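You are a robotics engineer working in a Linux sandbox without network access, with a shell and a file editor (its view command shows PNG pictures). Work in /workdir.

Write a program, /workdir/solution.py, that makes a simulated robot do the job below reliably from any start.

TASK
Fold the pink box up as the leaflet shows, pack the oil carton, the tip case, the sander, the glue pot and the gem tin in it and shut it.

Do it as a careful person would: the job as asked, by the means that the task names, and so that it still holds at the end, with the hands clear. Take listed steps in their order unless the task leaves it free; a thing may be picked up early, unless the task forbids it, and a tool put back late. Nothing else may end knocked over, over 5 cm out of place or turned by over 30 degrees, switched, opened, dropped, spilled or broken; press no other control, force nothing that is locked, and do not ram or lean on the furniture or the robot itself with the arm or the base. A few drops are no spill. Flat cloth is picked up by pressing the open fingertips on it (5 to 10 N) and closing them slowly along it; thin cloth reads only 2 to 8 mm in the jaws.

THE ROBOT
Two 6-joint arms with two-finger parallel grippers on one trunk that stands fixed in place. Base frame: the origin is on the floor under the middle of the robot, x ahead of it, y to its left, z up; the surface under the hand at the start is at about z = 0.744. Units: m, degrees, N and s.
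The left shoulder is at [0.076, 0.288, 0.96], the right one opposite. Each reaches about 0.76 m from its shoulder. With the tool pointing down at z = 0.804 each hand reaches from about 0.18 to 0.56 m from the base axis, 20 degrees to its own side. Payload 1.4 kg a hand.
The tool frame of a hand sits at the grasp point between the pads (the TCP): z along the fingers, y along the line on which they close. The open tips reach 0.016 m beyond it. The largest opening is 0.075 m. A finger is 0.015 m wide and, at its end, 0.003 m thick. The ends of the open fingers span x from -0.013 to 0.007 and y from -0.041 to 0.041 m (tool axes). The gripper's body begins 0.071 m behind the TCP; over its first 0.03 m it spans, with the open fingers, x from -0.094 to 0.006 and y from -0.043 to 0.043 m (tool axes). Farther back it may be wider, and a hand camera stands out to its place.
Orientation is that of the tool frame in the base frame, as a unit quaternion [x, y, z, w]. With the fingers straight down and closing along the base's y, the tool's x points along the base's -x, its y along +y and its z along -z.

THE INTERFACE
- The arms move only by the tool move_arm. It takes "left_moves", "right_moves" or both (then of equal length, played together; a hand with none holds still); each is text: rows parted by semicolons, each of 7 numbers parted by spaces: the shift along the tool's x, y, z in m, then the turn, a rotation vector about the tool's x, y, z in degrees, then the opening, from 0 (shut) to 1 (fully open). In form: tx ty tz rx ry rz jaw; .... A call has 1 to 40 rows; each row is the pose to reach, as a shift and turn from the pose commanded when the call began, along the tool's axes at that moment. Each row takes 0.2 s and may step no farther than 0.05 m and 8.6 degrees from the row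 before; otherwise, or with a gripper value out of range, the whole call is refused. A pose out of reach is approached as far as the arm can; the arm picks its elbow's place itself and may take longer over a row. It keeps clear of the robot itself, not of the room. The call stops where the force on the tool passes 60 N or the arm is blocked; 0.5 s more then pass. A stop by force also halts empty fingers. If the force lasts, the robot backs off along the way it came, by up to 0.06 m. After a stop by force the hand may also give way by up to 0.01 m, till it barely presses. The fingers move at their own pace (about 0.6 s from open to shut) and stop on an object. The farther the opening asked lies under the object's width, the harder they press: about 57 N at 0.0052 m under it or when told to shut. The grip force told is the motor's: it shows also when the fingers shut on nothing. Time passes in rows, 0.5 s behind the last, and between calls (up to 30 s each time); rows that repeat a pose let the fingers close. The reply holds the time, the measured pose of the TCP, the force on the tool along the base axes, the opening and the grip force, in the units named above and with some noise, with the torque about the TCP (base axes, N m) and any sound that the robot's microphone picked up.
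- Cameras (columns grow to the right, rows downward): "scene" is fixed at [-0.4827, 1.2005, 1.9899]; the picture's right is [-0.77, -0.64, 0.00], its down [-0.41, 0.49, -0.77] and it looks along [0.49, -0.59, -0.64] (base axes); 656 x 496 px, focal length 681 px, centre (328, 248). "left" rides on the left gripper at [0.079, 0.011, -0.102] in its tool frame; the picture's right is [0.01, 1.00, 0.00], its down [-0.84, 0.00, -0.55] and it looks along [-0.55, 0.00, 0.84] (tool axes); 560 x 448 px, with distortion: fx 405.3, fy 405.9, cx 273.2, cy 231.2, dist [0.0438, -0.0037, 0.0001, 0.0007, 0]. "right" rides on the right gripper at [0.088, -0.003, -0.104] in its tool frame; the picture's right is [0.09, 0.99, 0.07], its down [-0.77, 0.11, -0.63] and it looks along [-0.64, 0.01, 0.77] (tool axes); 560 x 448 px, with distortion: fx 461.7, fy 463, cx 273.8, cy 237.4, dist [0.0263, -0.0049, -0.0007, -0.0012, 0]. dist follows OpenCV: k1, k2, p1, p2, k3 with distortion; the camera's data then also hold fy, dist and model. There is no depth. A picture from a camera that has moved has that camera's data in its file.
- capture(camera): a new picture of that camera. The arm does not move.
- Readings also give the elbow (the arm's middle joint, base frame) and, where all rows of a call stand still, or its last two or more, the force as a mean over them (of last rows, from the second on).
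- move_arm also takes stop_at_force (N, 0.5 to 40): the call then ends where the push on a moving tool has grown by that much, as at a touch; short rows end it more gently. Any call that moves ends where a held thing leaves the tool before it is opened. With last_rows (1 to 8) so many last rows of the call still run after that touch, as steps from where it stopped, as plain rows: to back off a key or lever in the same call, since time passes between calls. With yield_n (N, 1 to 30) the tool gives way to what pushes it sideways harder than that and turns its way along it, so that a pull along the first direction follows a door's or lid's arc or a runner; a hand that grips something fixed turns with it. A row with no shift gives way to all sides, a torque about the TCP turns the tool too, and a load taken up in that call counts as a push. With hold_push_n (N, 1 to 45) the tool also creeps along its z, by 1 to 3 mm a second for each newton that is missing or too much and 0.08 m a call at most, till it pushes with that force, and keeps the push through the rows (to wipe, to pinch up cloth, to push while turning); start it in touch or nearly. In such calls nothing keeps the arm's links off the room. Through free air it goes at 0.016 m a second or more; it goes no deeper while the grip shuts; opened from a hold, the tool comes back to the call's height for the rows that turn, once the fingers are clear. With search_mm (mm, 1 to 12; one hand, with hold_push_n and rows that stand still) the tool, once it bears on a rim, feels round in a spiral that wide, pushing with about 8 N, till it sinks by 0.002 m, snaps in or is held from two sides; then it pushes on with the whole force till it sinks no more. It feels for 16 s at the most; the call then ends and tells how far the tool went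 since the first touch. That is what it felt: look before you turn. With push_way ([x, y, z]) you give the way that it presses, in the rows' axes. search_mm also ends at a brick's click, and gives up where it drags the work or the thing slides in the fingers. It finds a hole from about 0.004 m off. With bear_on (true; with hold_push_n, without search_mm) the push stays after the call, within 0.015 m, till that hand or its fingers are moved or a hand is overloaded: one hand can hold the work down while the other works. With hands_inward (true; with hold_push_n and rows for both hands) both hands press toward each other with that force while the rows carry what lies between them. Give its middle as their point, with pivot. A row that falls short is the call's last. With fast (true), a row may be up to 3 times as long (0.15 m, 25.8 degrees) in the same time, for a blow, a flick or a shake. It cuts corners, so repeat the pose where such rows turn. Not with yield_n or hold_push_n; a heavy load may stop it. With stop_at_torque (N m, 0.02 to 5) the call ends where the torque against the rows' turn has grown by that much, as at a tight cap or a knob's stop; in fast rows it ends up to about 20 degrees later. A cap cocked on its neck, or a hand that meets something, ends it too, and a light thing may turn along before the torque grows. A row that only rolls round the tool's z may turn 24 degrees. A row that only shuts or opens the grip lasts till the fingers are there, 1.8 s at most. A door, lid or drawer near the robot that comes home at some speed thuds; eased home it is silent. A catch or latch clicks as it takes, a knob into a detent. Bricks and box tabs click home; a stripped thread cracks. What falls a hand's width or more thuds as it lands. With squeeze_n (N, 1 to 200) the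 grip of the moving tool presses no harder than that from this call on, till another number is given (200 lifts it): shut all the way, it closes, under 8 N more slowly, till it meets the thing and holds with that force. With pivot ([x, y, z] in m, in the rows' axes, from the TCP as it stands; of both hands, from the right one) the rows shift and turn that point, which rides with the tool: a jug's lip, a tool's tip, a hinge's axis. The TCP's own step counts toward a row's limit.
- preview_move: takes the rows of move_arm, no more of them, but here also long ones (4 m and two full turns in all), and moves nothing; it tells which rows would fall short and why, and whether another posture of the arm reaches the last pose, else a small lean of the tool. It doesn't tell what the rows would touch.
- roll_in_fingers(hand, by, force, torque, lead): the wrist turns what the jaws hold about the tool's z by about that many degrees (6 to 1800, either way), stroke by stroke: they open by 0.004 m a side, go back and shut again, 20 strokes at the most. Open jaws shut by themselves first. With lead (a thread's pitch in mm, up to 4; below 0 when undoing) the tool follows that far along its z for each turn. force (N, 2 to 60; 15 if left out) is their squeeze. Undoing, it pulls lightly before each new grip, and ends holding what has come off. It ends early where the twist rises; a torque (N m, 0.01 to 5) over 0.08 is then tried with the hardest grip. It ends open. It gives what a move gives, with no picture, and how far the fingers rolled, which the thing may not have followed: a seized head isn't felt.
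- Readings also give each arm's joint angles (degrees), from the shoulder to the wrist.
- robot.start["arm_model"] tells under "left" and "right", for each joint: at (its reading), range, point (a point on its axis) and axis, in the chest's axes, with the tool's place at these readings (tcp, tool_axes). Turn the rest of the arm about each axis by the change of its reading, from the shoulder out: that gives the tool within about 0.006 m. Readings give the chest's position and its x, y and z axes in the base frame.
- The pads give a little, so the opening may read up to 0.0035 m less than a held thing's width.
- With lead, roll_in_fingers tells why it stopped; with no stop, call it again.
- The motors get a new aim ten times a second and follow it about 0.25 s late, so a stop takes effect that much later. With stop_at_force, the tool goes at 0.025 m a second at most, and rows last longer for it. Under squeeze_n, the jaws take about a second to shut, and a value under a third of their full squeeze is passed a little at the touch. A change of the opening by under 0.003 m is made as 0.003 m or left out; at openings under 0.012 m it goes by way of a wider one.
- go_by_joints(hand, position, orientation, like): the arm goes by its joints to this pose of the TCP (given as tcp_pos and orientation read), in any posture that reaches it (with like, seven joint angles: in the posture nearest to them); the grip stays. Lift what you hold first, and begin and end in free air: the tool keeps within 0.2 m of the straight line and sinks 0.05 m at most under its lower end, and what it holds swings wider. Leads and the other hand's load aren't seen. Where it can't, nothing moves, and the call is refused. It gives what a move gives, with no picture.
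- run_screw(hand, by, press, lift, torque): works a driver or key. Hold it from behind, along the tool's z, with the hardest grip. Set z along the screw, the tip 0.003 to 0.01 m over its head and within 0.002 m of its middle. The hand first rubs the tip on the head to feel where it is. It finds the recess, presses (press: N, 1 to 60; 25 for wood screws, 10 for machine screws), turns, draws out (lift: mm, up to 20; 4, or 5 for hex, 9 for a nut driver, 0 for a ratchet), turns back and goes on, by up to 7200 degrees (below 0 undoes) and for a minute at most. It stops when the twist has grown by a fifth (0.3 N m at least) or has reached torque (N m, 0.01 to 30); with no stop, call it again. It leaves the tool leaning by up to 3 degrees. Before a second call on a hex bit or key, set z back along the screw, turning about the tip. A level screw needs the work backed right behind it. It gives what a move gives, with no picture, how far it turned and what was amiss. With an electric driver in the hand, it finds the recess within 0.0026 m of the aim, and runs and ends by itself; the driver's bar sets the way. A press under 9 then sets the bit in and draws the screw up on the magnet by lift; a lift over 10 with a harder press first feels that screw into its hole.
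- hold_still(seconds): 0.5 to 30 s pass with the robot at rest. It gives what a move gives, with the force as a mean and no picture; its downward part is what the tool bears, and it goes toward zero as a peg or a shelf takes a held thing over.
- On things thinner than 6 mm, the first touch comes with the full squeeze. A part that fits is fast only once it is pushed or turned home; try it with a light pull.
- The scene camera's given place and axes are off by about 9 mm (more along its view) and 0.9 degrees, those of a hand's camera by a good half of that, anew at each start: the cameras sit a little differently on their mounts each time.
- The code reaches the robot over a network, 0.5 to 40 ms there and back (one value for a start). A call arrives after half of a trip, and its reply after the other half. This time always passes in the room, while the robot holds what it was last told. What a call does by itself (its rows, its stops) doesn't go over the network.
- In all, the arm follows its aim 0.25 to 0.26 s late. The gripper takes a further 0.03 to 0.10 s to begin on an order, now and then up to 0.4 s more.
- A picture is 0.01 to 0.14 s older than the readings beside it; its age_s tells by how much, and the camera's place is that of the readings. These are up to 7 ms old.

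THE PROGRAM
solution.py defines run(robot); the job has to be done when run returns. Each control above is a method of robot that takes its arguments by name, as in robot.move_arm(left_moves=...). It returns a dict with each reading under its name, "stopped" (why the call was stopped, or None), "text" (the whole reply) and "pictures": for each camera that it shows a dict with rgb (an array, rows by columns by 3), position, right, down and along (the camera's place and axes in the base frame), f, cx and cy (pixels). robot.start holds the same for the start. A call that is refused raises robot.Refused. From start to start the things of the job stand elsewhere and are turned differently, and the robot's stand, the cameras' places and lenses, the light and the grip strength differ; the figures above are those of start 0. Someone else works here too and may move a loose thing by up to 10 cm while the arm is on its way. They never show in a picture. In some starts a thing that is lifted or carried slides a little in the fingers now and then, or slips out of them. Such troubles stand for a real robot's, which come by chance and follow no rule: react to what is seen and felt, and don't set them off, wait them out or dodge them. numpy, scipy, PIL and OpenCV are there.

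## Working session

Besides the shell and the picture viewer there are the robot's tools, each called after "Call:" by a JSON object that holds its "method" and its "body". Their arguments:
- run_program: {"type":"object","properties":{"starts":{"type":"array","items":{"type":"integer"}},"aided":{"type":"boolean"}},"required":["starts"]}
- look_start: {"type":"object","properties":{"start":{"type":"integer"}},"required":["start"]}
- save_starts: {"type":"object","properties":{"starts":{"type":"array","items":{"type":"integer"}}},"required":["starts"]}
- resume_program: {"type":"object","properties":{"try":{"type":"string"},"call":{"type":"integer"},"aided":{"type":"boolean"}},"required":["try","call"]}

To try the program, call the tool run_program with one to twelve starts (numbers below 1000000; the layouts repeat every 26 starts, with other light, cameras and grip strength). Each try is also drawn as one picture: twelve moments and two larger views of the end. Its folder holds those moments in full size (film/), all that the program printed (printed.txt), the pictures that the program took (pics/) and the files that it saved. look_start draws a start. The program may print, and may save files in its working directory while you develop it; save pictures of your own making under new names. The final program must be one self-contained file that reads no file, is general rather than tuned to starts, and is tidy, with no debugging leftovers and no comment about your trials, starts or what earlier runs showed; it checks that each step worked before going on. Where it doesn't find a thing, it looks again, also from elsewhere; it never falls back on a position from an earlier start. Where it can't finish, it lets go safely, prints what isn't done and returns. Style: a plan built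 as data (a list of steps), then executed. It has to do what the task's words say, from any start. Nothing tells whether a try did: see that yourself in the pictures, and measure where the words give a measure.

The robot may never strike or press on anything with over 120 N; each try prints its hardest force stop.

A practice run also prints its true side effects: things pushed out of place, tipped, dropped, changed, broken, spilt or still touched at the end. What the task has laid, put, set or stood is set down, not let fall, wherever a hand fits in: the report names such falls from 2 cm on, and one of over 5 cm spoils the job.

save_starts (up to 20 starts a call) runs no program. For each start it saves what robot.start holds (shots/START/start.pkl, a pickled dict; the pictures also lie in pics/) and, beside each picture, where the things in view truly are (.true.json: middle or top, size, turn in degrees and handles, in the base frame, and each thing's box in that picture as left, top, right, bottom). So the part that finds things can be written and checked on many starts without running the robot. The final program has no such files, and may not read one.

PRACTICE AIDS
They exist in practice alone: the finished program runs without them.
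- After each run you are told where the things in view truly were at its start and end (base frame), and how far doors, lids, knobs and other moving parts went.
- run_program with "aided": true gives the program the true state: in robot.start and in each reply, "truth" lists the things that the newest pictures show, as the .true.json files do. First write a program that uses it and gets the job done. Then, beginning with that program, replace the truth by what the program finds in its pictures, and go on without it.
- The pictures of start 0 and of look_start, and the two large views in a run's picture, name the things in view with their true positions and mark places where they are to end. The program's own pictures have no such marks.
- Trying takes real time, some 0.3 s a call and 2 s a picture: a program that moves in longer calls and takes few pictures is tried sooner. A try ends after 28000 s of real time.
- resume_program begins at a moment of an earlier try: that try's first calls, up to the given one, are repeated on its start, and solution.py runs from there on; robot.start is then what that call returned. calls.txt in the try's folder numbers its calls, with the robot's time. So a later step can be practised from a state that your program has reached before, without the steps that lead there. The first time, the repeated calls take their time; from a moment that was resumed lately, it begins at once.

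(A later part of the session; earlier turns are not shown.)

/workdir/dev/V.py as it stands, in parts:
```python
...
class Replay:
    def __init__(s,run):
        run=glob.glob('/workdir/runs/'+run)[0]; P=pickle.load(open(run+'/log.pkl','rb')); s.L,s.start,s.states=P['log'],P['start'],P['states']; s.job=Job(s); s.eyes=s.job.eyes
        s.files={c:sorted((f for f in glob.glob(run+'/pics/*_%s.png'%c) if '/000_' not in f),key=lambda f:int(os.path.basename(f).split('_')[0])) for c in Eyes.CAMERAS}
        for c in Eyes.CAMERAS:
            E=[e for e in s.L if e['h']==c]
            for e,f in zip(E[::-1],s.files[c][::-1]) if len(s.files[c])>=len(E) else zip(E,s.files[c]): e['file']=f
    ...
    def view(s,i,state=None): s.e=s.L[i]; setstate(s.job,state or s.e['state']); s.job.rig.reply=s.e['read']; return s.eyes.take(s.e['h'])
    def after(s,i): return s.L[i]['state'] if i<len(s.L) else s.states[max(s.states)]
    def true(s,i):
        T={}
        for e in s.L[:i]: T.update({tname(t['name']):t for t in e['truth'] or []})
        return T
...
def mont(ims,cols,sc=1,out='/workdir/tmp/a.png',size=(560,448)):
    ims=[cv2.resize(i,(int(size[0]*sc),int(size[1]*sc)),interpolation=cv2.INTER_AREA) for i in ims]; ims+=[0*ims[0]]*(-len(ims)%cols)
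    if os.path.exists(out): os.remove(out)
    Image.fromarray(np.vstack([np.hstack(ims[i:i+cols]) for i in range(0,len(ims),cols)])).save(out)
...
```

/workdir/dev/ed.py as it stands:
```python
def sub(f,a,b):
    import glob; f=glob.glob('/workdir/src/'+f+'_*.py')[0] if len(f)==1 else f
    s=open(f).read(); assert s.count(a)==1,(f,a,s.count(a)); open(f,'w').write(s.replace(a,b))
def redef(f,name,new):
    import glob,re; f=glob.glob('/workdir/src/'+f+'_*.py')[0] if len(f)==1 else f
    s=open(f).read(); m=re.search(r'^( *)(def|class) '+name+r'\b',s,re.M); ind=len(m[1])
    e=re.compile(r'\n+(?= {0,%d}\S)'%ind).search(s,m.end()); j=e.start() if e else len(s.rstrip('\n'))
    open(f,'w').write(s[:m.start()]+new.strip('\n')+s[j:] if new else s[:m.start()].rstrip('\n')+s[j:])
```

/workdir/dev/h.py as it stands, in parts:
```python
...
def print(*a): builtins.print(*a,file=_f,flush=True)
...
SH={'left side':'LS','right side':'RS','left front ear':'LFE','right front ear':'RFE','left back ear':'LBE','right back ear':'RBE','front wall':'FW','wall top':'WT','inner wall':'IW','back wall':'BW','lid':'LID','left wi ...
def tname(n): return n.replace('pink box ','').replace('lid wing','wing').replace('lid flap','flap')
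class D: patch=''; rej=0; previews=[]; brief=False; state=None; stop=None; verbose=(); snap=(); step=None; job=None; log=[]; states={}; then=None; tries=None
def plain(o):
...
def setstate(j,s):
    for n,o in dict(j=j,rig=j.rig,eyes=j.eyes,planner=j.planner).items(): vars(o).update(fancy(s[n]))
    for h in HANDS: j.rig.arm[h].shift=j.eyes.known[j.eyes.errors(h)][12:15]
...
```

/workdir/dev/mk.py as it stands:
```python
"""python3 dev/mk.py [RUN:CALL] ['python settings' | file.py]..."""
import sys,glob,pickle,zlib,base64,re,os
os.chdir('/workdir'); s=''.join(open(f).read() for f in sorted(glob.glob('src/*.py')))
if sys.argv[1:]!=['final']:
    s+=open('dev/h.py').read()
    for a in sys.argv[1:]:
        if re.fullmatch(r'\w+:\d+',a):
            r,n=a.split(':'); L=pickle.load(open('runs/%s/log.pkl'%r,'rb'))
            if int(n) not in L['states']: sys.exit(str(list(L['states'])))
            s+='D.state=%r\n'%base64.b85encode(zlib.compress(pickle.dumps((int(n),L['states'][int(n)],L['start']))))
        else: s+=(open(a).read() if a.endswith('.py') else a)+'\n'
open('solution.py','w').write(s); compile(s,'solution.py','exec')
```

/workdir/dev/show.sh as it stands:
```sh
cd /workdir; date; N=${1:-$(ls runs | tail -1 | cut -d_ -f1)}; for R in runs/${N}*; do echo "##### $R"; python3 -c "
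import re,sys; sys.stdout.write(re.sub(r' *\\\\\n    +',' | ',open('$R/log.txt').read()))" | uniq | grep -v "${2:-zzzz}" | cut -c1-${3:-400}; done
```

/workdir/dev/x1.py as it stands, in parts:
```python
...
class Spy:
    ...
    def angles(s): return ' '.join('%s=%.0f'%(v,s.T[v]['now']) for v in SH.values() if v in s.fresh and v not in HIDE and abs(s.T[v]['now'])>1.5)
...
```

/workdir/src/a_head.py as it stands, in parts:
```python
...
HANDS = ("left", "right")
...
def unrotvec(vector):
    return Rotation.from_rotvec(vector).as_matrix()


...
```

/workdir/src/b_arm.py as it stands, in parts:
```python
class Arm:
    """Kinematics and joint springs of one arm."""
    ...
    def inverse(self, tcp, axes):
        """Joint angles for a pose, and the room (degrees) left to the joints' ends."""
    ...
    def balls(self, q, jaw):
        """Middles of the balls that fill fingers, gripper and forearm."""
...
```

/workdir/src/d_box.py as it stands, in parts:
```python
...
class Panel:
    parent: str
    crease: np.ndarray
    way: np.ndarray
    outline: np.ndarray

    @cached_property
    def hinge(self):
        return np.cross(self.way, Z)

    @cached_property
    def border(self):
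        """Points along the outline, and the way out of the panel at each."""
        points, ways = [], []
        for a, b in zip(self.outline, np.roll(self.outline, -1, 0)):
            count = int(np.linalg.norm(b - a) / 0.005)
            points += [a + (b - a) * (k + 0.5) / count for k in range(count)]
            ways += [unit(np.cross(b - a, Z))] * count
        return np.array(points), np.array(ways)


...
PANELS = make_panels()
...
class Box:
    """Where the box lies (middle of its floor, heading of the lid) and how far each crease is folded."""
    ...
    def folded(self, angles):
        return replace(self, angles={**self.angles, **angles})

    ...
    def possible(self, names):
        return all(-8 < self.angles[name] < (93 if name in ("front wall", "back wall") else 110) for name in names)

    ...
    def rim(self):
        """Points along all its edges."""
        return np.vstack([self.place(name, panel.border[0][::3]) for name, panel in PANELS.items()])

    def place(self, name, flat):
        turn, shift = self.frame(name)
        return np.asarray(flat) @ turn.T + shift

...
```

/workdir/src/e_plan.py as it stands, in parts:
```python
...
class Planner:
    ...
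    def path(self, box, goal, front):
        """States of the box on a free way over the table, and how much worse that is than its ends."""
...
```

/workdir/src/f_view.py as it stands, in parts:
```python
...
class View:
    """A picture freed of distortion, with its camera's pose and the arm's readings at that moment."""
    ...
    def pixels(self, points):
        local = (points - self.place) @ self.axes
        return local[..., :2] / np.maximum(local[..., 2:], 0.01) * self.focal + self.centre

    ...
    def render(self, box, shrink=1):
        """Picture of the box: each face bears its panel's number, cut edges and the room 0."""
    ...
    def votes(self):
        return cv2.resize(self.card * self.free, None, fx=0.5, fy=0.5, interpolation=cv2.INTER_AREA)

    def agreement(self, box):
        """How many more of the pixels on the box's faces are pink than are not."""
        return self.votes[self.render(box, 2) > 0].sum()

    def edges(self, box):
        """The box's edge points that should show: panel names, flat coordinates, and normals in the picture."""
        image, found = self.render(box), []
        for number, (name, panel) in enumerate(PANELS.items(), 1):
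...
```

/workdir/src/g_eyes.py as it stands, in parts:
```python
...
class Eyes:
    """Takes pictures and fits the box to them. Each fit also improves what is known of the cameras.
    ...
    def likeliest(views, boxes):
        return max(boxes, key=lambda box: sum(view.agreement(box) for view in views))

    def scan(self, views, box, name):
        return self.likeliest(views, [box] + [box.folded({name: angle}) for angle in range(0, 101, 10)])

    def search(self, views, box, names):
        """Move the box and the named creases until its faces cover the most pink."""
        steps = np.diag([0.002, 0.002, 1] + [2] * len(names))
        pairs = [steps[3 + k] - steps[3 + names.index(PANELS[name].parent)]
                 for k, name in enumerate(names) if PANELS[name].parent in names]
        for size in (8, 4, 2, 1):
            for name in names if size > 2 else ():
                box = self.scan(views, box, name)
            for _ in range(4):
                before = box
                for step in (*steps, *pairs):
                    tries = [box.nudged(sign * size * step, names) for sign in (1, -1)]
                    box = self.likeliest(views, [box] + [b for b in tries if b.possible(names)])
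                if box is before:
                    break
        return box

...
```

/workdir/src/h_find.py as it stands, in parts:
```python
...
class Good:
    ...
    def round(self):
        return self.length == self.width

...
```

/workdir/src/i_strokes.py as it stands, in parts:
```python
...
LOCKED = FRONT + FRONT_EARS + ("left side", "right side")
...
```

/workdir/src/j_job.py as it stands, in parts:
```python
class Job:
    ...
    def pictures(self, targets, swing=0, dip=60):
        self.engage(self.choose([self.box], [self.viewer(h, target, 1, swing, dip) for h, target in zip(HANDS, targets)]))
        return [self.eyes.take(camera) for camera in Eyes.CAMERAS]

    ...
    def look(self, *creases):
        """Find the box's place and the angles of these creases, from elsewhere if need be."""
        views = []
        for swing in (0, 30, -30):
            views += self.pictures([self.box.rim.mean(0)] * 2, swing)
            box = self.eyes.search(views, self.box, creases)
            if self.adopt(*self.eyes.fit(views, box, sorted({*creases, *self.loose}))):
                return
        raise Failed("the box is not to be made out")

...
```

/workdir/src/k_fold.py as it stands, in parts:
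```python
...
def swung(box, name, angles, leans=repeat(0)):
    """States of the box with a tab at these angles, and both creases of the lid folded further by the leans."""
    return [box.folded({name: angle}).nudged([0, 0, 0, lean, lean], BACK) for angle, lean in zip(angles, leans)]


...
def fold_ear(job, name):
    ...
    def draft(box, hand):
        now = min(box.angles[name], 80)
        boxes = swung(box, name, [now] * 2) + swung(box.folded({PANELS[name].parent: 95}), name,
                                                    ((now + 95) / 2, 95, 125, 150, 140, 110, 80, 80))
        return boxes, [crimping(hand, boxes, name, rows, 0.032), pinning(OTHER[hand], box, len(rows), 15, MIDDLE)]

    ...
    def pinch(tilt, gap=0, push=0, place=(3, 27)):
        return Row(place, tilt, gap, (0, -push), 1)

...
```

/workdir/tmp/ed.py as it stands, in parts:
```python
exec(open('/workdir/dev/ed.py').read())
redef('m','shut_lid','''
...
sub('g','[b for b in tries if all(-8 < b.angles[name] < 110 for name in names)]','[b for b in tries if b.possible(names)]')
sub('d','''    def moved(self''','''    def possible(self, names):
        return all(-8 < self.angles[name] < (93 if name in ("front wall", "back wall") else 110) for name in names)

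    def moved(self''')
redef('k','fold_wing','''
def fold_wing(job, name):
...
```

View /workdir/tmp/a.png

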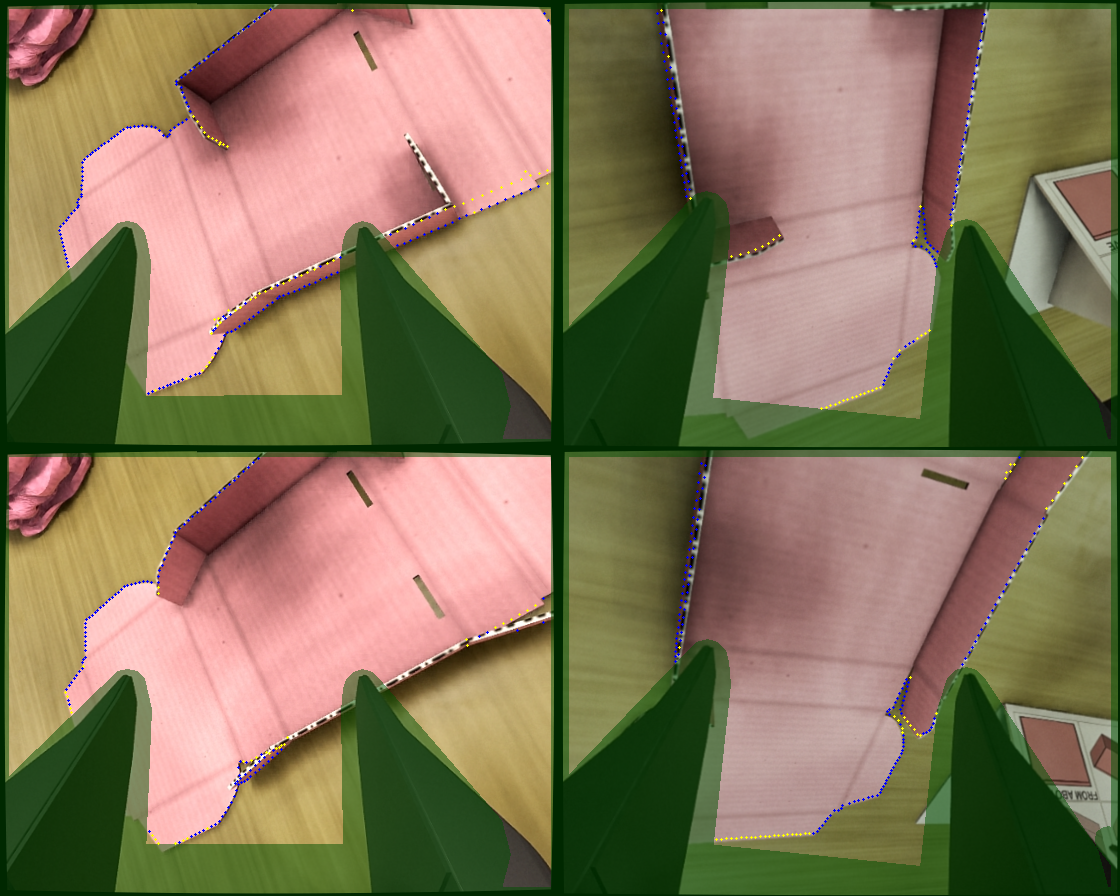

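```bash
cd /workdir && cat dev/S.py; ls runs | tail -30 | tr '\n' ' '; cat > dev/B.py <<'EOF'
"""vision benchmark: python3 dev/B.py 'runglob,..' [patch]"""
import os,sys; os.environ['OMP_NUM_THREADS']=os.environ['OPENBLAS_NUM_THREADS']='1'
exec(open('/workdir/dev/V.py').read()); cv2.setNumThreads(1)
def triples(R):
    for i in range(len(R.L)-2):
        E=R.L[i:i+3]
        if [e['h'] for e in E]==list(Eyes.CAMERAS) and E[0]['step'] not in ('blank',) and all(E[0]['read'][h+'_gripper_width']>.07 for h in HANDS) and all('file' in e for e in E): yield i
def cases(run):
    R=Replay(run)
    for i in triples(R):
        st=R.after(i+3); V=[R.view(k,st) for k in range(i,i+3)]; T={}
        for e in R.L[i:i+3]: T.update({tname(t['name']):t for t in e['truth'] or []})
        if 'pink box' not in T: continue
        A={k:t['now'] for k,t in R.true(i+3).items() if k in PANELS}
        yield R,i,st,V,R.job.box.folded(A),[k for k in T if k in PANELS]
def bench(run):
    out=[]
    for R,i,st,V,box,fresh in cases(run):
        for k in fresh:
            if not any(w in k for w in WHAT) or (k in LOCKED and 'front wall' in R.job.achieved) or abs(box.angles[k])<3: continue
            setstate(R.job,st); t=time.time()
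            b=R.eyes.search(V,box.folded({k:90 if box.angles[k]<60 else 35}),[k]); t=time.time()-t
            out.append((run,i,k,box.angles[k],b.angles[k],t))
    return out
WHAT=('ear',)
if sys.argv[0].endswith('B.py'):
    for a in sys.argv[2:]: exec(open(a).read() if a.endswith('.py') else a)
    import multiprocessing as mp
    runs=[os.path.basename(r) for g in sys.argv[1].split(',') for r in sorted(glob.glob('/workdir/runs/'+g+'*'))]
    O=sum(mp.Pool(2).map(bench,runs,1),[]); e=np.array([o[4]-o[3] for o in O])
    print(len(O),'bad>6:',(abs(e)>6).sum(),'bad>12:',(abs(e)>12).sum(),'med',np.median(abs(e)).round(1),'t %.2f'%np.mean([o[5] for o in O]))
    print(*['%s:%d %s %.0f>%.0f;'%(o[0][:3]+o[0][9:],o[1],SH[o[2]],o[3],o[4]) for o in O if abs(o[4]-o[3])>8][:25])
EOF
time python3 dev/B.py 084
```

```text
import glob,pickle,json,re,sys
for _f in sorted(glob.glob('/workdir/src/*.py')): exec(compile(open(_f).read(),_f,'exec'))
from PIL import Image
np.set_printoptions(precision=3, suppress=True, linewidth=200)
def start(s): return pickle.load(open(f'/workdir/shots/{s}/start.pkl','rb'))
def truth(s):
    T={}
    for f in glob.glob(f'/workdir/shots/{s}/pics/*.true.json'): T.update({t['name']:t for t in json.load(open(f))['things']})
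    return T
064_start15 065_start15 066_start15 067_start15 068_start15 069_start15 070_start0 070_start10 070_start15 070_start21 071_start15 072_start15 073_start15 074_start0 074_start13 074_start15 075_start15 076_start15 077_start15 078_start15 079_start15 080_start15 081_start15 082_start15 083_start15 084_start0 084_start13 084_start17 084_start22 084_start3 240 bad>6: 180 bad>12: 85 med 7.8 t 0.29
0840:40 LFE -12>4; 0840:43 LFE -12>22; 0840:43 LBE -12>28; 0840:55 LFE -12>38; 0840:55 LBE -12>30; 0840:61 LFE -12>28; 0840:61 LBE -12>38; 0840:67 RFE 35>104; 0840:67 LFE -12>96; 0840:67 LBE -12>-2; 0840:76 RFE 94>80; 0840:76 LFE -12>22; 0840:82 RFE 94>78; 0840:88 RFE 94>62; 0840:94 RFE 94>52; 0840:100 RFE 55>72; 0840:106 RBE 94>86; 0840:106 LFE -12>98; 0840:112 LFE 35>0; 0840:118 LBE -12>68; 0840:118 RFE 55>92; 0840:124 RBE 94>84; 0840:124 LFE 94>80; 0840:124 LBE -12>90; 0840:124 RFE 55>84;
real	0m40.222s
user	1m13.229s
sys	0m0.500s
```

```bash
cd /workdir && cat > tmp/e1.py <<'EOF'
W=globals().get('W',2); G0=globals().get('G0',0.25); C=globals().get('C',0.3); SIG=globals().get('SIG',0)
def contrast(self):
    g=cv2.morphologyEx(self.logs[...,1],cv2.MORPH_GRADIENT,np.ones((3,3)))
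    c=np.minimum(g/G0,1)
    if SIG: c=cv2.GaussianBlur(c,(0,0),SIG)
    return cv2.resize((c-C)*self.free,None,fx=0.5,fy=0.5,interpolation=cv2.INTER_AREA)
View.contrast=cached_property(contrast); View.contrast.__set_name__(View,'contrast')
def agreement(self,box):
    image=self.render(box,2)
    return self.votes[image>0].sum()+W*self.contrast[cv2.morphologyEx(image,cv2.MORPH_GRADIENT,K)>0].sum()
K=cv2.getStructuringElement(cv2.MORPH_CROSS,(3,3))
View.agreement=agreement
def limits(name): return (-45 if 'ear' in name else -8, 93 if name in ("front wall", "back wall") else 110)
Box.possible=lambda s,names: all(limits(n)[0]<s.angles[n]<limits(n)[1] for n in names)
Eyes.scan=lambda s,views,box,name: s.likeliest(views,[box]+[b for b in (box.folded({name:a}) for a in range(-40,110,5)) if b.possible([name])])
EOF
for p in 'W=0' 'W=2' 'W=5' 'W=5;G0=.5;C=.15'; do echo $p; python3 dev/B.py 084_start0,084_start17,084_start22 "$p" tmp/e1.py | cut -c1-600; done
```

```text
W=0
136 bad>6: 34 bad>12: 25 med 1.8 t 0.43
0840:43 LFE -12>85; 0840:55 LFE -12>63; 0840:61 LFE -12>65; 0840:67 RFE 35>104; 0840:67 LFE -12>-30; 0840:67 LBE -12>-2; 0840:76 RFE 94>49; 0840:76 LFE -12>22; 0840:82 RFE 94>78; 0840:88 RFE 94>61; 0840:94 RFE 94>52; 0840:100 RFE 55>77; 0840:112 LFE 35>-16; 0840:118 RFE 55>92; 0840:124 LFE 94>80; 0840:130 RFE 55>-38; 0840:130 LFE 94>82; 0840:136 RFE 55>84; 08417:79 LFE -13>-4; 08417:106 LBE -13>-3; 08417:133 LFE -13>25; 08417:145 RFE 94>22; 08417:145 LFE -13>-3; 08417:151 RFE 94>23; 08417:157 RFE 94>25;
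W=2
136 bad>6: 20 bad>12: 17 med 1.6 t 0.44
0840:40 LFE -12>14; 0840:43 LFE -12>83; 0840:55 LFE -12>81; 0840:61 LFE -12>85; 0840:67 RBE -10>-19; 0840:67 RFE 35>106; 0840:67 LFE -12>-36; 0840:76 LFE -12>92; 0840:100 RFE 55>93; 0840:106 RFE 55>88; 0840:136 RFE 55>86; 08417:127 LFE -13>94; 08417:133 LFE -13>89; 08417:139 LFE -13>93; 08422:94 RFE -37>51; 08422:94 LFE -12>15; 08422:94 LBE -12>2; 08422:94 RBE -37>2;
W=5
136 bad>6: 25 bad>12: 21 med 1.8 t 0.43
0840:40 LFE -12>12; 0840:40 LBE -12>-1; 0840:43 LFE -12>83; 0840:55 LFE -12>81; 0840:61 LFE -12>85; 0840:67 RFE 35>73; 0840:67 LFE -12>28; 0840:76 LFE -12>93; 0840:100 RFE 55>93; 0840:106 RFE 55>90; 0840:112 RFE 55>88; 0840:136 RFE 55>90; 08417:85 LFE -13>91; 08417:106 LFE -13>-22; 08417:127 LFE -13>94; 08417:133 LFE -13>89; 08417:139 LFE -13>93; 08422:40 LFE -12>29; 08422:46 LFE -12>91; 08422:94 RFE -37>14; 08422:94 LFE -12>13; 08422:94 LBE -12>-2; 08422:94 RBE -37>-1; 08422:115 RFE -42>7;
W=5;G0=.5;C=.15
136 bad>6: 24 bad>12: 21 med 1.7 t 0.43
0840:40 LFE -12>12; 0840:43 LFE -12>83; 0840:55 LFE -12>93; 0840:61 LFE -12>85; 0840:67 RFE 35>74; 0840:67 LFE -12>48; 0840:76 LFE -12>93; 0840:100 RFE 55>93; 0840:106 RFE 55>90; 0840:112 RFE 55>88; 0840:136 RFE 55>92; 08417:85 LFE -13>91; 08417:127 LFE -13>89; 08417:133 LFE -13>93; 08417:139 LFE -13>95; 08422:46 LFE -12>89; 08422:94 RFE -37>53; 08422:94 LFE -12>15; 08422:94 LBE -12>0; 08422:94 RBE -37>6; 08422:115 RFE -42>7;
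```

```bash
cd /workdir && python3 - <<'EOF'
exec(open('dev/V.py').read())
ims=[]
for r,i in (('084_start0',43),('084_start0',100),('084_start22',94),('084_start17',127)):
    R=Replay(r)
    for k in range(i,i+3):
        v=R.view(k); im=v.rgb.copy(); im[v.free==0]//=2
        if v.camera=='scene': x,y=v.pixels(R.job.box.origin+0.05*Z).astype(int); im=cv2.resize(im[y-80:y+80,x-100:x+100],(560,448),interpolation=cv2.INTER_CUBIC)
        ims.append(im)
mont(ims,3,.62)
EOF
```

```text
(no output)
```

View /workdir/tmp/a.png

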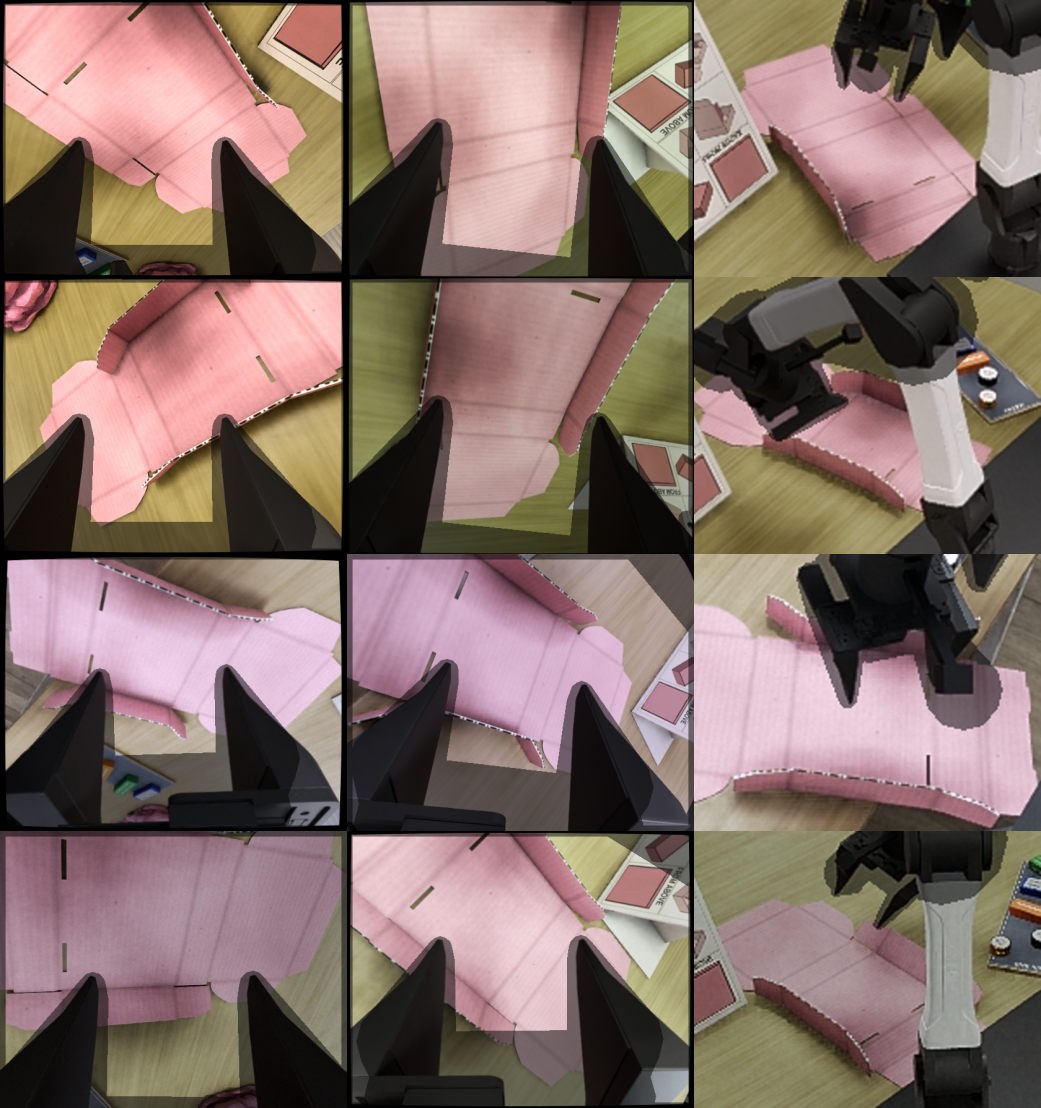

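```bash
cd /workdir
python3 - <<'EOF'
exec(open('dev/ed.py').read())
sub('f','''    @cached_property
    def votes(self):
        return cv2.resize(self.card * self.free, None, fx=0.5, fy=0.5, interpolation=cv2.INTER_AREA)
''','''    @cached_property
    def votes(self):
        """At half size: how much each pixel speaks for a face of the box, and for a border of one."""
        contrast = cv2.morphologyEx(self.logs[..., 1], cv2.MORPH_GRADIENT, np.ones((3, 3)))
        return [cv2.resize(image * self.free, None, fx=0.5, fy=0.5, interpolation=cv2.INTER_AREA)
                for image in (self.card, np.minimum(8 * contrast, 2) - 0.6)]
''')
redef('f','agreement','''
    def agreement(self, box):
        """How pink the picture is on the box's faces, and how rich in contrast along their borders."""
        image, (faces, borders) = self.render(box, 2), self.votes
        outlines = cv2.morphologyEx(image, cv2.MORPH_GRADIENT, cv2.getStructuringElement(cv2.MORPH_CROSS, (3, 3)))
        return faces[image > 0].sum() + borders[outlines > 0].sum()
''')
redef('d','possible','''
    def possible(self, names):
        return all((-45 if "ear" in name else -8) < self.angles[name] < (93 if name in ("front wall", "back wall") else 110)
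                   for name in names)
''')
redef('g','scan','''
    def scan(self, views, box, name):
        tries = [box.folded({name: angle}) for angle in range(-40, 110, 5)]
        return self.likeliest(views, [box] + [b for b in tries if b.possible([name])])
''')
sub('g','until its faces cover the most pink','until it agrees best with the views')
sub('j','''        views = []
        for swing in (0, 30, -30):
            views += self.pictures([self.box.rim.mean(0)] * 2, swing)
''','''        views, middles = [], [self.box.place(name, PANELS[name].outline.mean(0)) for name in creases]
        for swing in (0, 30, -30):
            views += self.pictures([np.mean([self.box.rim.mean(0), *middles * 3], 0)] * 2, swing)
''')
sub('k','''        boxes = swung(box, name, [now] * 2) + swung(box.folded({PANELS[name].parent: 95}), name,
                                                    ((now + 95) / 2, 95, 125, 150, 140, 110, 80, 80))
''','''        boxes = [box.folded({name: angle, PANELS[name].parent: side}) for angle, side in zip(
            (now, now, (now + 95) / 2, 95, 125, 150, 140, 110, 80, 80), [85] * 6 + [92] * 4)]
''')
EOF
python3 dev/mk.py 084_start22:162 'D.stop="right front ear";D.tries=1;D.verbose=("catch_side",);D.brief=True
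def sweep_side(*a): pass'
```

```text
(no output)
```

Call:
{"method": "resume_program", "body": {"try": "084_start22", "call": 162, "aided": true}}

```text
start 22: the program ran to its end; ended at 269 s after 73 calls; force stops 0; side effects: none; picture: runs/085_start22/film.png
truly, at the start (base frame, m): pink box middle [0.478, 0.217, 0.734], turned -90.0 degrees; oil carton middle [0.571, -0.018, 0.75], turned 103.0 degrees; pink box inside top [0.48, 0.217, 0.735], turned -90.0 degrees; tip case middle [0.633, -0.009, 0.749], turned -90.0 degrees; sander middle [0.498, -0.004, 0.75], turned -69.0 degrees; glue pot middle [0.382, 0.022, 0.75], turned 91.0 degrees; gem tin middle [0.436, -0.002, 0.749], turned -61.0 degrees; pink box wall top middle [0.35, 0.217, 0.734], turned to -0.0 degrees (shut 90.0, open 0.0); pink box inner wall middle [0.323, 0.217, 0.734], turned to 0.0 degrees (shut 90.0, open 0.0); pink box front wall middle [0.377, 0.217, 0.734], turned to -0.0 degrees (shut 90.0, open 0.0); pink box right front ear middle [0.376, 0.096, 0.734], turned to -0.0 degrees (shut 90.0, open 0.0); pink box left front ear middle [0.375, 0.337, 0.734], turned to -0.0 degrees (shut 90.0, open 0.0); kit goods board middle [0.516, -0.001, 0.737], turned -88.0 degrees; pink box right side middle [0.478, 0.096, 0.734], turned to 0.0 degrees (shut 90.0, open 0.0); pink box left side middle [0.478, 0.338, 0.734], turned to 0.0 degrees (shut 90.0, open 0.0); pink box back wall middle [0.579, 0.217, 0.734], turned to -0.0 degrees (shut 90.0, open 0.0)
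truly, at the end (base frame, m): pink box middle [0.35, 0.271, 0.734], turned -62.0 degrees; oil carton middle [0.571, -0.018, 0.75], turned 103.0 degrees; pink box inside top [0.351, 0.272, 0.735], turned -62.0 degrees; tip case middle [0.633, -0.009, 0.749], turned -90.0 degrees; sander middle [0.498, -0.004, 0.75], turned -69.0 degrees; glue pot middle [0.382, 0.022, 0.75], turned 91.0 degrees; gem tin middle [0.436, -0.002, 0.749], turned -61.0 degrees; pink box left side middle [0.303, 0.358, 0.758], turned to 84.0 degrees (shut 90.0, open 0.0); pink box right front ear middle [0.314, 0.121, 0.748], turned to 0.3 degrees (shut 90.0, open 0.0); pink box right side middle [0.404, 0.168, 0.748], turned to 36.2 degrees (shut 90.0, open 0.0); pink box left front ear middle [0.211, 0.316, 0.757], turned to -12.3 degrees (shut 90.0, open 0.0); pink box left back ear middle [0.389, 0.41, 0.757], turned to -12.3 degrees (shut 90.0, open 0.0); pink box front wall middle [0.261, 0.224, 0.734], turned to 0.0 degrees (shut 90.0, open 0.0); pink box back wall middle [0.439, 0.318, 0.734], turned to -0.0 degrees (shut 90.0, open 0.0); pink box wall top middle [0.237, 0.211, 0.734], turned to -0.0 degrees (shut 90.0, open 0.0); pink box inner wall middle [0.213, 0.198, 0.734], turned to -0.0 degrees (shut 90.0, open 0.0)
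truly, parts that move: pink box wall top turns from 90 (shut) to 0 (open) degrees: -0 at the start, -0 to -0 on the way, -0 at the end; pink box inner wall turns from 90 (shut) to 0 (open) degrees: 0 at the start, 0 to 0 on the way, -0 at the end; pink box front wall turns from 90 (shut) to 0 (open) degrees: -0 at the start, -0 to 0.1 on the way, 0 at the end; pink box right front ear turns from 90 (shut) to 0 (open) degrees: -0 at the start, -0 to 0.3 on the way, 0.3 at the end; pink box left front ear turns from 90 (shut) to 0 (open) degrees: -0 at the start, -27.9 to -0 on the way, -12.3 at the end; pink box right side turns from 90 (shut) to 0 (open) degrees: 0 at the start, 0 to 58.3 on the way, 36.2 at the end; pink box left side turns from 90 (shut) to 0 (open) degrees: 0 at the start, 0 to 146.5 on the way, 84 at the end; pink box back wall turns from 90 (shut) to 0 (open) degrees: -0 at the start, -0.3 to -0 on the way, -0 at the end
```

```bash
cd /workdir && bash dev/show.sh
```

```text
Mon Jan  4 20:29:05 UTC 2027
##### runs/085_start22
== right side #162 t201 cpu1
 > catch_side #162
  .stand right 0.8,0.3 rej0 2s
     -1,0,-1 LS=84 LFE=-12 LBE=-12 | -1,0,1 | 1,1,-1  \
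  glance v3 0.86 (359,267,28) d 7,-1,-0,-0.7 LS=84/84 LFE=-14/-12 LBE=-12/-12
     -1,1,-2 | -2,1,-1 | -6,-2,-0 | -4,-1,1 | -4,2,1 | -4,3,2 | -5,9,3 | -5,10,-4 RS=3 | -4,10,-3 RS=10 | -4,11,-5 RS=15 | -0,1,-1 RS=1 | 1,0,-0  \
  glance v6 0.86 (358,268,28) d 7,-1,-0,-0.9 
     0,1,-2 | -2,0,-2 | -5,-1,1 | -4,-1,-0 | -2,3,1 | -2,4,1 | -3,10,2 | -3,12,1 RS=9 | -4,13,-3 | -4,14,-4 RS=17 | -1,1,-0 RS=2 | -0,0,-0  \
  glance v9 0.86 (357,270,27) d 7,-1,-0,-0.7 RS=3/2
     0,0,1 | -1,1,-2 | -4,-3,-0 | -3,4,3 | -3,4,2 | -3,5,2 | -4,10,3 | -4,10,-2 RS=9 | -4,11,-4 RS=16 | -8,33,6 RS=58 | 0,4,0 RS=36 | -0,0,-0  \
  glance v12 0.83 (357,269,27) d 7,-2,-0,-0.7 RS=37/36
     -3,3,1 | 4,0,1 | 1,2,1  \
  look v15 0.77 (357,269,28) d 7,-2,-0,-0.4 RS=34/36
  look v18 0.77 (357,268,28) d 7,-3,-0,-0.4 
GAVE UP right side
     1,-1,1 | 1,-1,1  \
== end #235 t269 cpu5
```

```bash
cd /workdir && cat > tmp/e2.py <<'EOF'
exec(open('/workdir/dev/B.py').read().split("WHAT=('ear',)")[0])
def bench(run):
    out=[]
    for R,i,st,V,box,fresh in cases(run):
        if i%2: continue
        for k in fresh:
            if (k in LOCKED and 'front wall' in R.job.achieved) or abs(box.angles[k])<3: continue
            A=[a for a in range(-40,110,5) if box.folded({k:a}).possible([k])]
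            s=np.array([sum(v.agreement(box.folded({k:a})) for v in V) for a in A]); near=abs(np.array(A)-box.angles[k])<8; far=abs(np.array(A)-box.angles[k])>20
            if near.any(): out.append((k,box.angles[k],s[near].max()-s[far].max(),s[near].max()-np.median(s[far])))
    return out
import multiprocessing as mp
O=sum(mp.Pool(2).map(bench,['084_start0','084_start13','084_start17','084_start3','081_start15','078_start15'],1),[])
for w in ('side','front ear','back ear','wing','flap','lid','back wall','front wall'):
    a=np.array([o[2:] for o in O if w in o[0]])
    if len(a): print(w,len(a),'vs best wrong',np.percentile(a[:,0],[0,5,10,25,50]).round(),'vs median',np.percentile(a[:,1],[0,10,25,50]).round())
EOF
python3 tmp/e2.py
```

```text
side 52 vs best wrong [-5439. -1885.    74.  1268.  1809.] vs median [-4264.   389.  2529.  3911.]
front ear 46 vs best wrong [-927. -347. -156.  -21.   69.] vs median [-612.  -52.   45.  244.]
back ear 56 vs best wrong [-342. -224.  -45.   53.  228.] vs median [-231.   46.  207.  391.]
wing 16 vs best wrong [-615. -434. -359. -136.  300.] vs median [-372. -127.   77.  594.]
flap 6 vs best wrong [-222. -178. -133.  272. 1256.] vs median [ 193. 1756. 3323. 3463.]
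lid 14 vs best wrong [-3900. -3754. -2870.    -1.  2215.] vs median [-1725.  3790. 10900. 12067.]
```

```bash
cd /workdir && sed -i 's/out.append((k,box.angles\[k\],s\[near\].max()-s\[far\].max(),s\[near\].max()-np.median(s\[far\])))/out.append((k,"%s:%d %s %.0f>%d"%(run[:3]+run[9:],i,SH[k],box.angles[k],A[s.argmax()]),s[near].max()-s[far].max(),s[near].max()-np.median(s[far])))/' tmp/e2.py && echo 'print(*["%s (%d);"%(o[1],o[2]) for o in O if o[2]<-60])' >> tmp/e2.py && python3 tmp/e2.py | tail -1
```

```text
0840:40 LFE -12>85 (-110); 0840:40 LBE -12>95 (-299); 08413:40 LS 86>20 (-2235); 08413:40 LFE -13>105 (-200); 08413:46 LBE -13>-40 (-249); 08413:70 LS 85>25 (-2475); 08413:70 RFE -14>105 (-391); 08413:106 LS 82>55 (-1598); 08413:106 RFE 92>5 (-213); 08413:106 LFE 35>-10 (-743); 08413:154 LID 18>75 (-3675); 08413:166 LW 59>-5 (-615); 08413:166 LID 45>30 (-990); 0843:64 RS 87>-5 (-711); 0843:64 LS 85>0 (-5439); 0843:64 RFE -14>90 (-926); 0843:64 LBE -12>-40 (-215); 08115:6 LW 59>105 (-373); 08115:6 LID 44>20 (-3899); 08115:30 RW 60>-5 (-344); 08115:30 LID 44>-5 (-538); 08115:30 LW 96>5 (-297); 08115:30 RBE 90>-40 (-341); 07815:50 FL 65>45 (-222); 07815:50 RW 91>-5 (-82);
```

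```bash
cd /workdir && sed -i "s/    def after(s,i): return s.L\[i\]\['state'\] if i<len(s.L) else s.states\[max(s.states)\]/    def after(s,i): return s.states.get(s.L[i-1]['n']) or (s.L[i]['state'] if i<len(s.L) else s.states[max(s.states)])/" dev/V.py && python3 tmp/e2.py
```

```text
side 52 vs best wrong [ 814. 1202. 1276. 1576. 1969.] vs median [2039. 2517. 3118. 4230.]
front ear 46 vs best wrong [-40. -14.   3.  38. 160.] vs median [ 26.  49. 101. 289.]
back ear 56 vs best wrong [  7.  18.  49. 184. 292.] vs median [ 22.  99. 332. 413.]
wing 16 vs best wrong [-82.  50.  98. 119. 326.] vs median [119. 196. 547. 652.]
flap 6 vs best wrong [-222. -178. -133.  272. 1256.] vs median [ 193. 1756. 3323. 3523.]
lid 14 vs best wrong [-3675.  -239.  1660.  1993.  3228.] vs median [-1725. 10597. 11396. 12116.]
08413:154 LID 18>75 (-3675); 07815:50 FL 65>45 (-222); 07815:50 RW 91>-5 (-82);
```

```bash
cd /workdir && cat > tmp/pv.py <<'EOF'
exec(open('dev/V.py').read()); import collections
rows=[]; kinds=collections.Counter(); ex={}
for run in sorted(glob.glob('runs/08[1-9]*')+glob.glob('runs/07[89]*')+glob.glob('runs/09*')):
    P=pickle.load(open(run+'/log.pkl','rb')); arms={h:Arm(P['start'],h) for h in HANDS}
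    for sent,kw,text in P.get('previews',[]):
        k=re.sub(r'[-\d.]+','N',text)[:230]; kinds[k]+=1; ex[k]=text
        Q={}
        for h in HANDS:
            v=np.array([r.split() for r in kw[h+'_moves'].split(';')],float); p,R=sent[h]
            Q[h]=(arms[h].inverse(p+v[:,:3]@R.T,R@unrotvec(np.radians(v[:,3:6])))[0],v[0,6])
        rows.append((Q,text))
pickle.dump((rows,P['start']),open('tmp/pv.pkl','wb'))
for k,n in kinds.most_common(8): print(n,ex[k][:420])
EOF
python3 tmp/pv.py; sed -n 60,109p src/b_arm.py
```

```text
397 every row is in reach
24 right hand would fall short: row 14, 15, 16 (row 14: the arm would meet the other arm; short by 0.006 m and 0.0 degrees; another posture of the arm reaches the last pose)
21 left hand would fall short: row 13 (row 13: the arm would meet the other arm; short by 0.02 m and 4.0 degrees; another posture of the arm reaches the last pose)
right hand would fall short: row 13 (row 13: the arm would meet the other arm; short by 0.023 m and 5.0 degrees; another posture of the arm reaches the last pose)
20 right hand would fall short: row 14, 15, 16, 17 (row 14: the arm would meet the other arm; short by 0.011 m and 1.0 degrees; another posture of the arm reaches the last pose)
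18 right hand would fall short: row 13, 14 (row 13: the arm would meet the other arm; short by 0.013 m and 3.0 degrees; another posture of the arm reaches the last pose)
14 right hand would fall short: row 8 (row 8: the arm would meet the other arm; short by 0.009 m and 0.0 degrees; another posture of the arm reaches the last pose)
11 right hand would fall short: row 13, 14, 15, 16, 17 (row 13: the arm would meet the other arm; short by 0.011 m and 2.0 degrees; another posture of the arm reaches the last pose)
9 left hand would fall short: row 4, 5, 6, 16 (row 4: the arm would meet the other arm; short by 0.071 m and 9.0 degrees; no clear posture reaches the last pose from here; it does with the tool turned by [-27.0, -7.0, 11.0] degrees about the base axes)
right hand would fall short: row 6 (row 6: the arm would meet the other arm; short by 0.008 m and 1.0 degrees; another posture of the arm reaches the last pose)
        hand = rot(Z, -yaw) @ hand
        pitch = np.arctan2(-hand[..., 2, 0], hand[..., 0, 0])
        swing = np.degrees(np.arcsin(np.clip(hand[..., 1, 0], -1, 1)))
        rest = rot(Z, -swing) @ rot(Y, -np.degrees(pitch)) @ hand
        roll = np.degrees(np.arctan2(rest[..., 2, 1], rest[..., 1, 1]))
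        fore, last = elbow - wrist, centre[0] - wrist[0]
        a, b = elbow[2] - shoulder[2], np.hypot(fore[0], fore[2])
        out = np.hypot(w[..., 0], w[..., 1]) - last * np.cos(pitch) - (shoulder - base)[0]
        up = w[..., 2] + last * np.sin(pitch) - (shoulder - base)[2]
        cosine = (out ** 2 + up ** 2 - a * a - b * b) / (2 * a * b)
        bend = np.arccos(np.clip(cosine, -1, 1))
        q1 = np.degrees(np.arctan2(out, up) - np.arctan2(b * np.sin(bend), a + b * np.cos(bend)))
        q2 = np.degrees(bend + np.arctan2(-fore[2], -fore[0]))
        q = np.stack([yaw * self.axes[0, 2], q1, q2, np.degrees(pitch) - q1 - q2 + 90,
                      90 + swing * self.axes[4, 2], roll * self.axes[5, 0]], -1)
        room = np.minimum(q - self.limits[:, 0], self.limits[:, 1] - q).min(-1)
        return q, np.minimum(room, np.degrees(bend) - 15 - 100 * np.maximum(cosine - 1, 0))

    def hinges(self, q):
        """Axis of each joint and a point on it."""
        turns, shifts = self.links(q)
        return (np.einsum("...kij,kj->...ki", turns, self.axes),
                np.einsum("...kij,kj->...ki", turns, self.points) + shifts)

    def strain(self, q, point, force):
        """How far (degrees) the joints' aims must lead for the point to push with this force."""
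        axes, points = self.hinges(q)
        torque = np.einsum("...ki,...i->...k", np.cross(axes, point[..., None, :] - points), force)
        return np.degrees(torque / self.STIFFNESS)

    def sag(self, q):
        """How far (degrees) the hand's weight bends the joints beyond their readings."""
        tcp, axes = self.forward(q)
        return 0.085 * self.strain(q, tcp + axes @ [-0.03, 0, -0.12], -13 * Z)

    def led(self, aim):
        """Joint angles to command for an aim, with some lead to spare."""
        q = self.inverse(*aim.pose)[0]
        return np.clip(q + self.strain(q, aim.at, 1.1 * aim.force), self.limits[:, 0] + 0.5, self.limits[:, 1] - 0.5)

    def balls(self, q, jaw):
        """Middles of the balls that fill fingers, gripper and forearm."""
        turns, shifts = self.links(q)
        x, z, radius = self.FINGER.T
        hand = np.vstack([np.c_[x, side * (jaw * OPENING / 2 + radius - 0.001), z] for side in (1, -1)]
                         + [self.GRIPPER[:, :3]]) @ self.tool.T + self.tcp
        parts = [(5, hand)] + [(k, self.points[3] + np.array([[ahead, 0, above]]) / 1000)
                               for k, ahead, above, _ in self.LINKS]
        return np.concatenate([points @ np.swapaxes(turns[..., k, :, :], -1, -2) + shifts[..., k, None, :]
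                               for k, points in parts], -2)
```

```bash
cd /workdir && cat > tmp/pw.py <<'EOF'
exec(open('dev/V.py').read()); import collections
rows,st=pickle.load(open('tmp/pv.pkl','rb')); arms={h:Arm(st,h) for h in HANDS}
pos,neg=[],[]
for Q,text in rows:
    B=[arms[h].balls(*Q[h]) for h in HANDS]
    first=[int(x) for x in re.findall(r'\(row (\d+): the arm would meet the other',text)]; anyf=[int(x) for x in re.findall(r'\(row (\d+):',text)]
    n=min(anyf)-1 if anyf else len(B[0])
    neg+=[(B[0][k],B[1][k],Q['left'][0][k],Q['right'][0][k]) for k in range(n)]
    if first and min(first)==min(anyf): pos.append((B[0][n],B[1][n],Q['left'][0][n],Q['right'][0][n]))
def D(S_): return np.array([np.linalg.norm(a[:,None]-b,axis=-1)-Arm.RADII[:,None]-Arm.RADII for a,b,*_ in S_])*1000
P,N=D(pos),D(neg); print(len(P),len(N))
print('pos gap',np.percentile(P.min((1,2)),[0,10,25,50,75,90,100]).round()); print('neg gap',np.percentile(N.min((1,2)),[0,.2,1,2,5,10]).round())
c=collections.defaultdict(list)
for p in P: c[tuple(int(x) for x in np.unravel_index(p.argmin(),p.shape))].append(p.min())
for k,v in sorted(c.items(),key=lambda kv:-len(kv[1]))[:14]: print(k,len(v),np.percentile(v,[0,50,100]).round(),'neg min',N[:,k[0],k[1]].min().round())
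print(collections.Counter(m for _,t in rows for m in re.findall(r'\(row \d+: ([^;]*);',t)))
pickle.dump((pos,neg),open('tmp/pw.pkl','wb'))
EOF
python3 tmp/pw.py
```

```text
213 8110
pos gap [-20.  -9.  -2.   5.  13.  21.  69.]
neg gap [-12.  -5.   7.  12.  23.  36.]
(26, 14) 13 [-15.  -4.  18.] neg min 6.0
(37, 40) 11 [ 5. 11. 52.] neg min 5.0
(45, 38) 10 [-3.  5. 14.] neg min -5.0
(38, 9) 9 [ 0. 14. 24.] neg min 14.0
(41, 12) 9 [10. 13. 22.] neg min 20.0
(34, 12) 7 [-11.  -4.  10.] neg min 8.0
(40, 12) 7 [ 7. 12. 19.] neg min 6.0
(33, 0) 7 [-12.  -2.  19.] neg min 0.0
(38, 0) 6 [-2.  4.  6.] neg min 12.0
(28, 0) 6 [1. 1. 4.] neg min -11.0
(37, 38) 6 [-2. 11. 27.] neg min -3.0
(45, 40) 6 [11. 15. 29.] neg min 7.0
(35, 1) 5 [-5. -2.  5.] neg min -1.0
(40, 37) 5 [-7.  0.  4.] neg min 6.0
Counter({'the arm would meet the other arm': 309, "the arm would meet the robot's body": 16})
```

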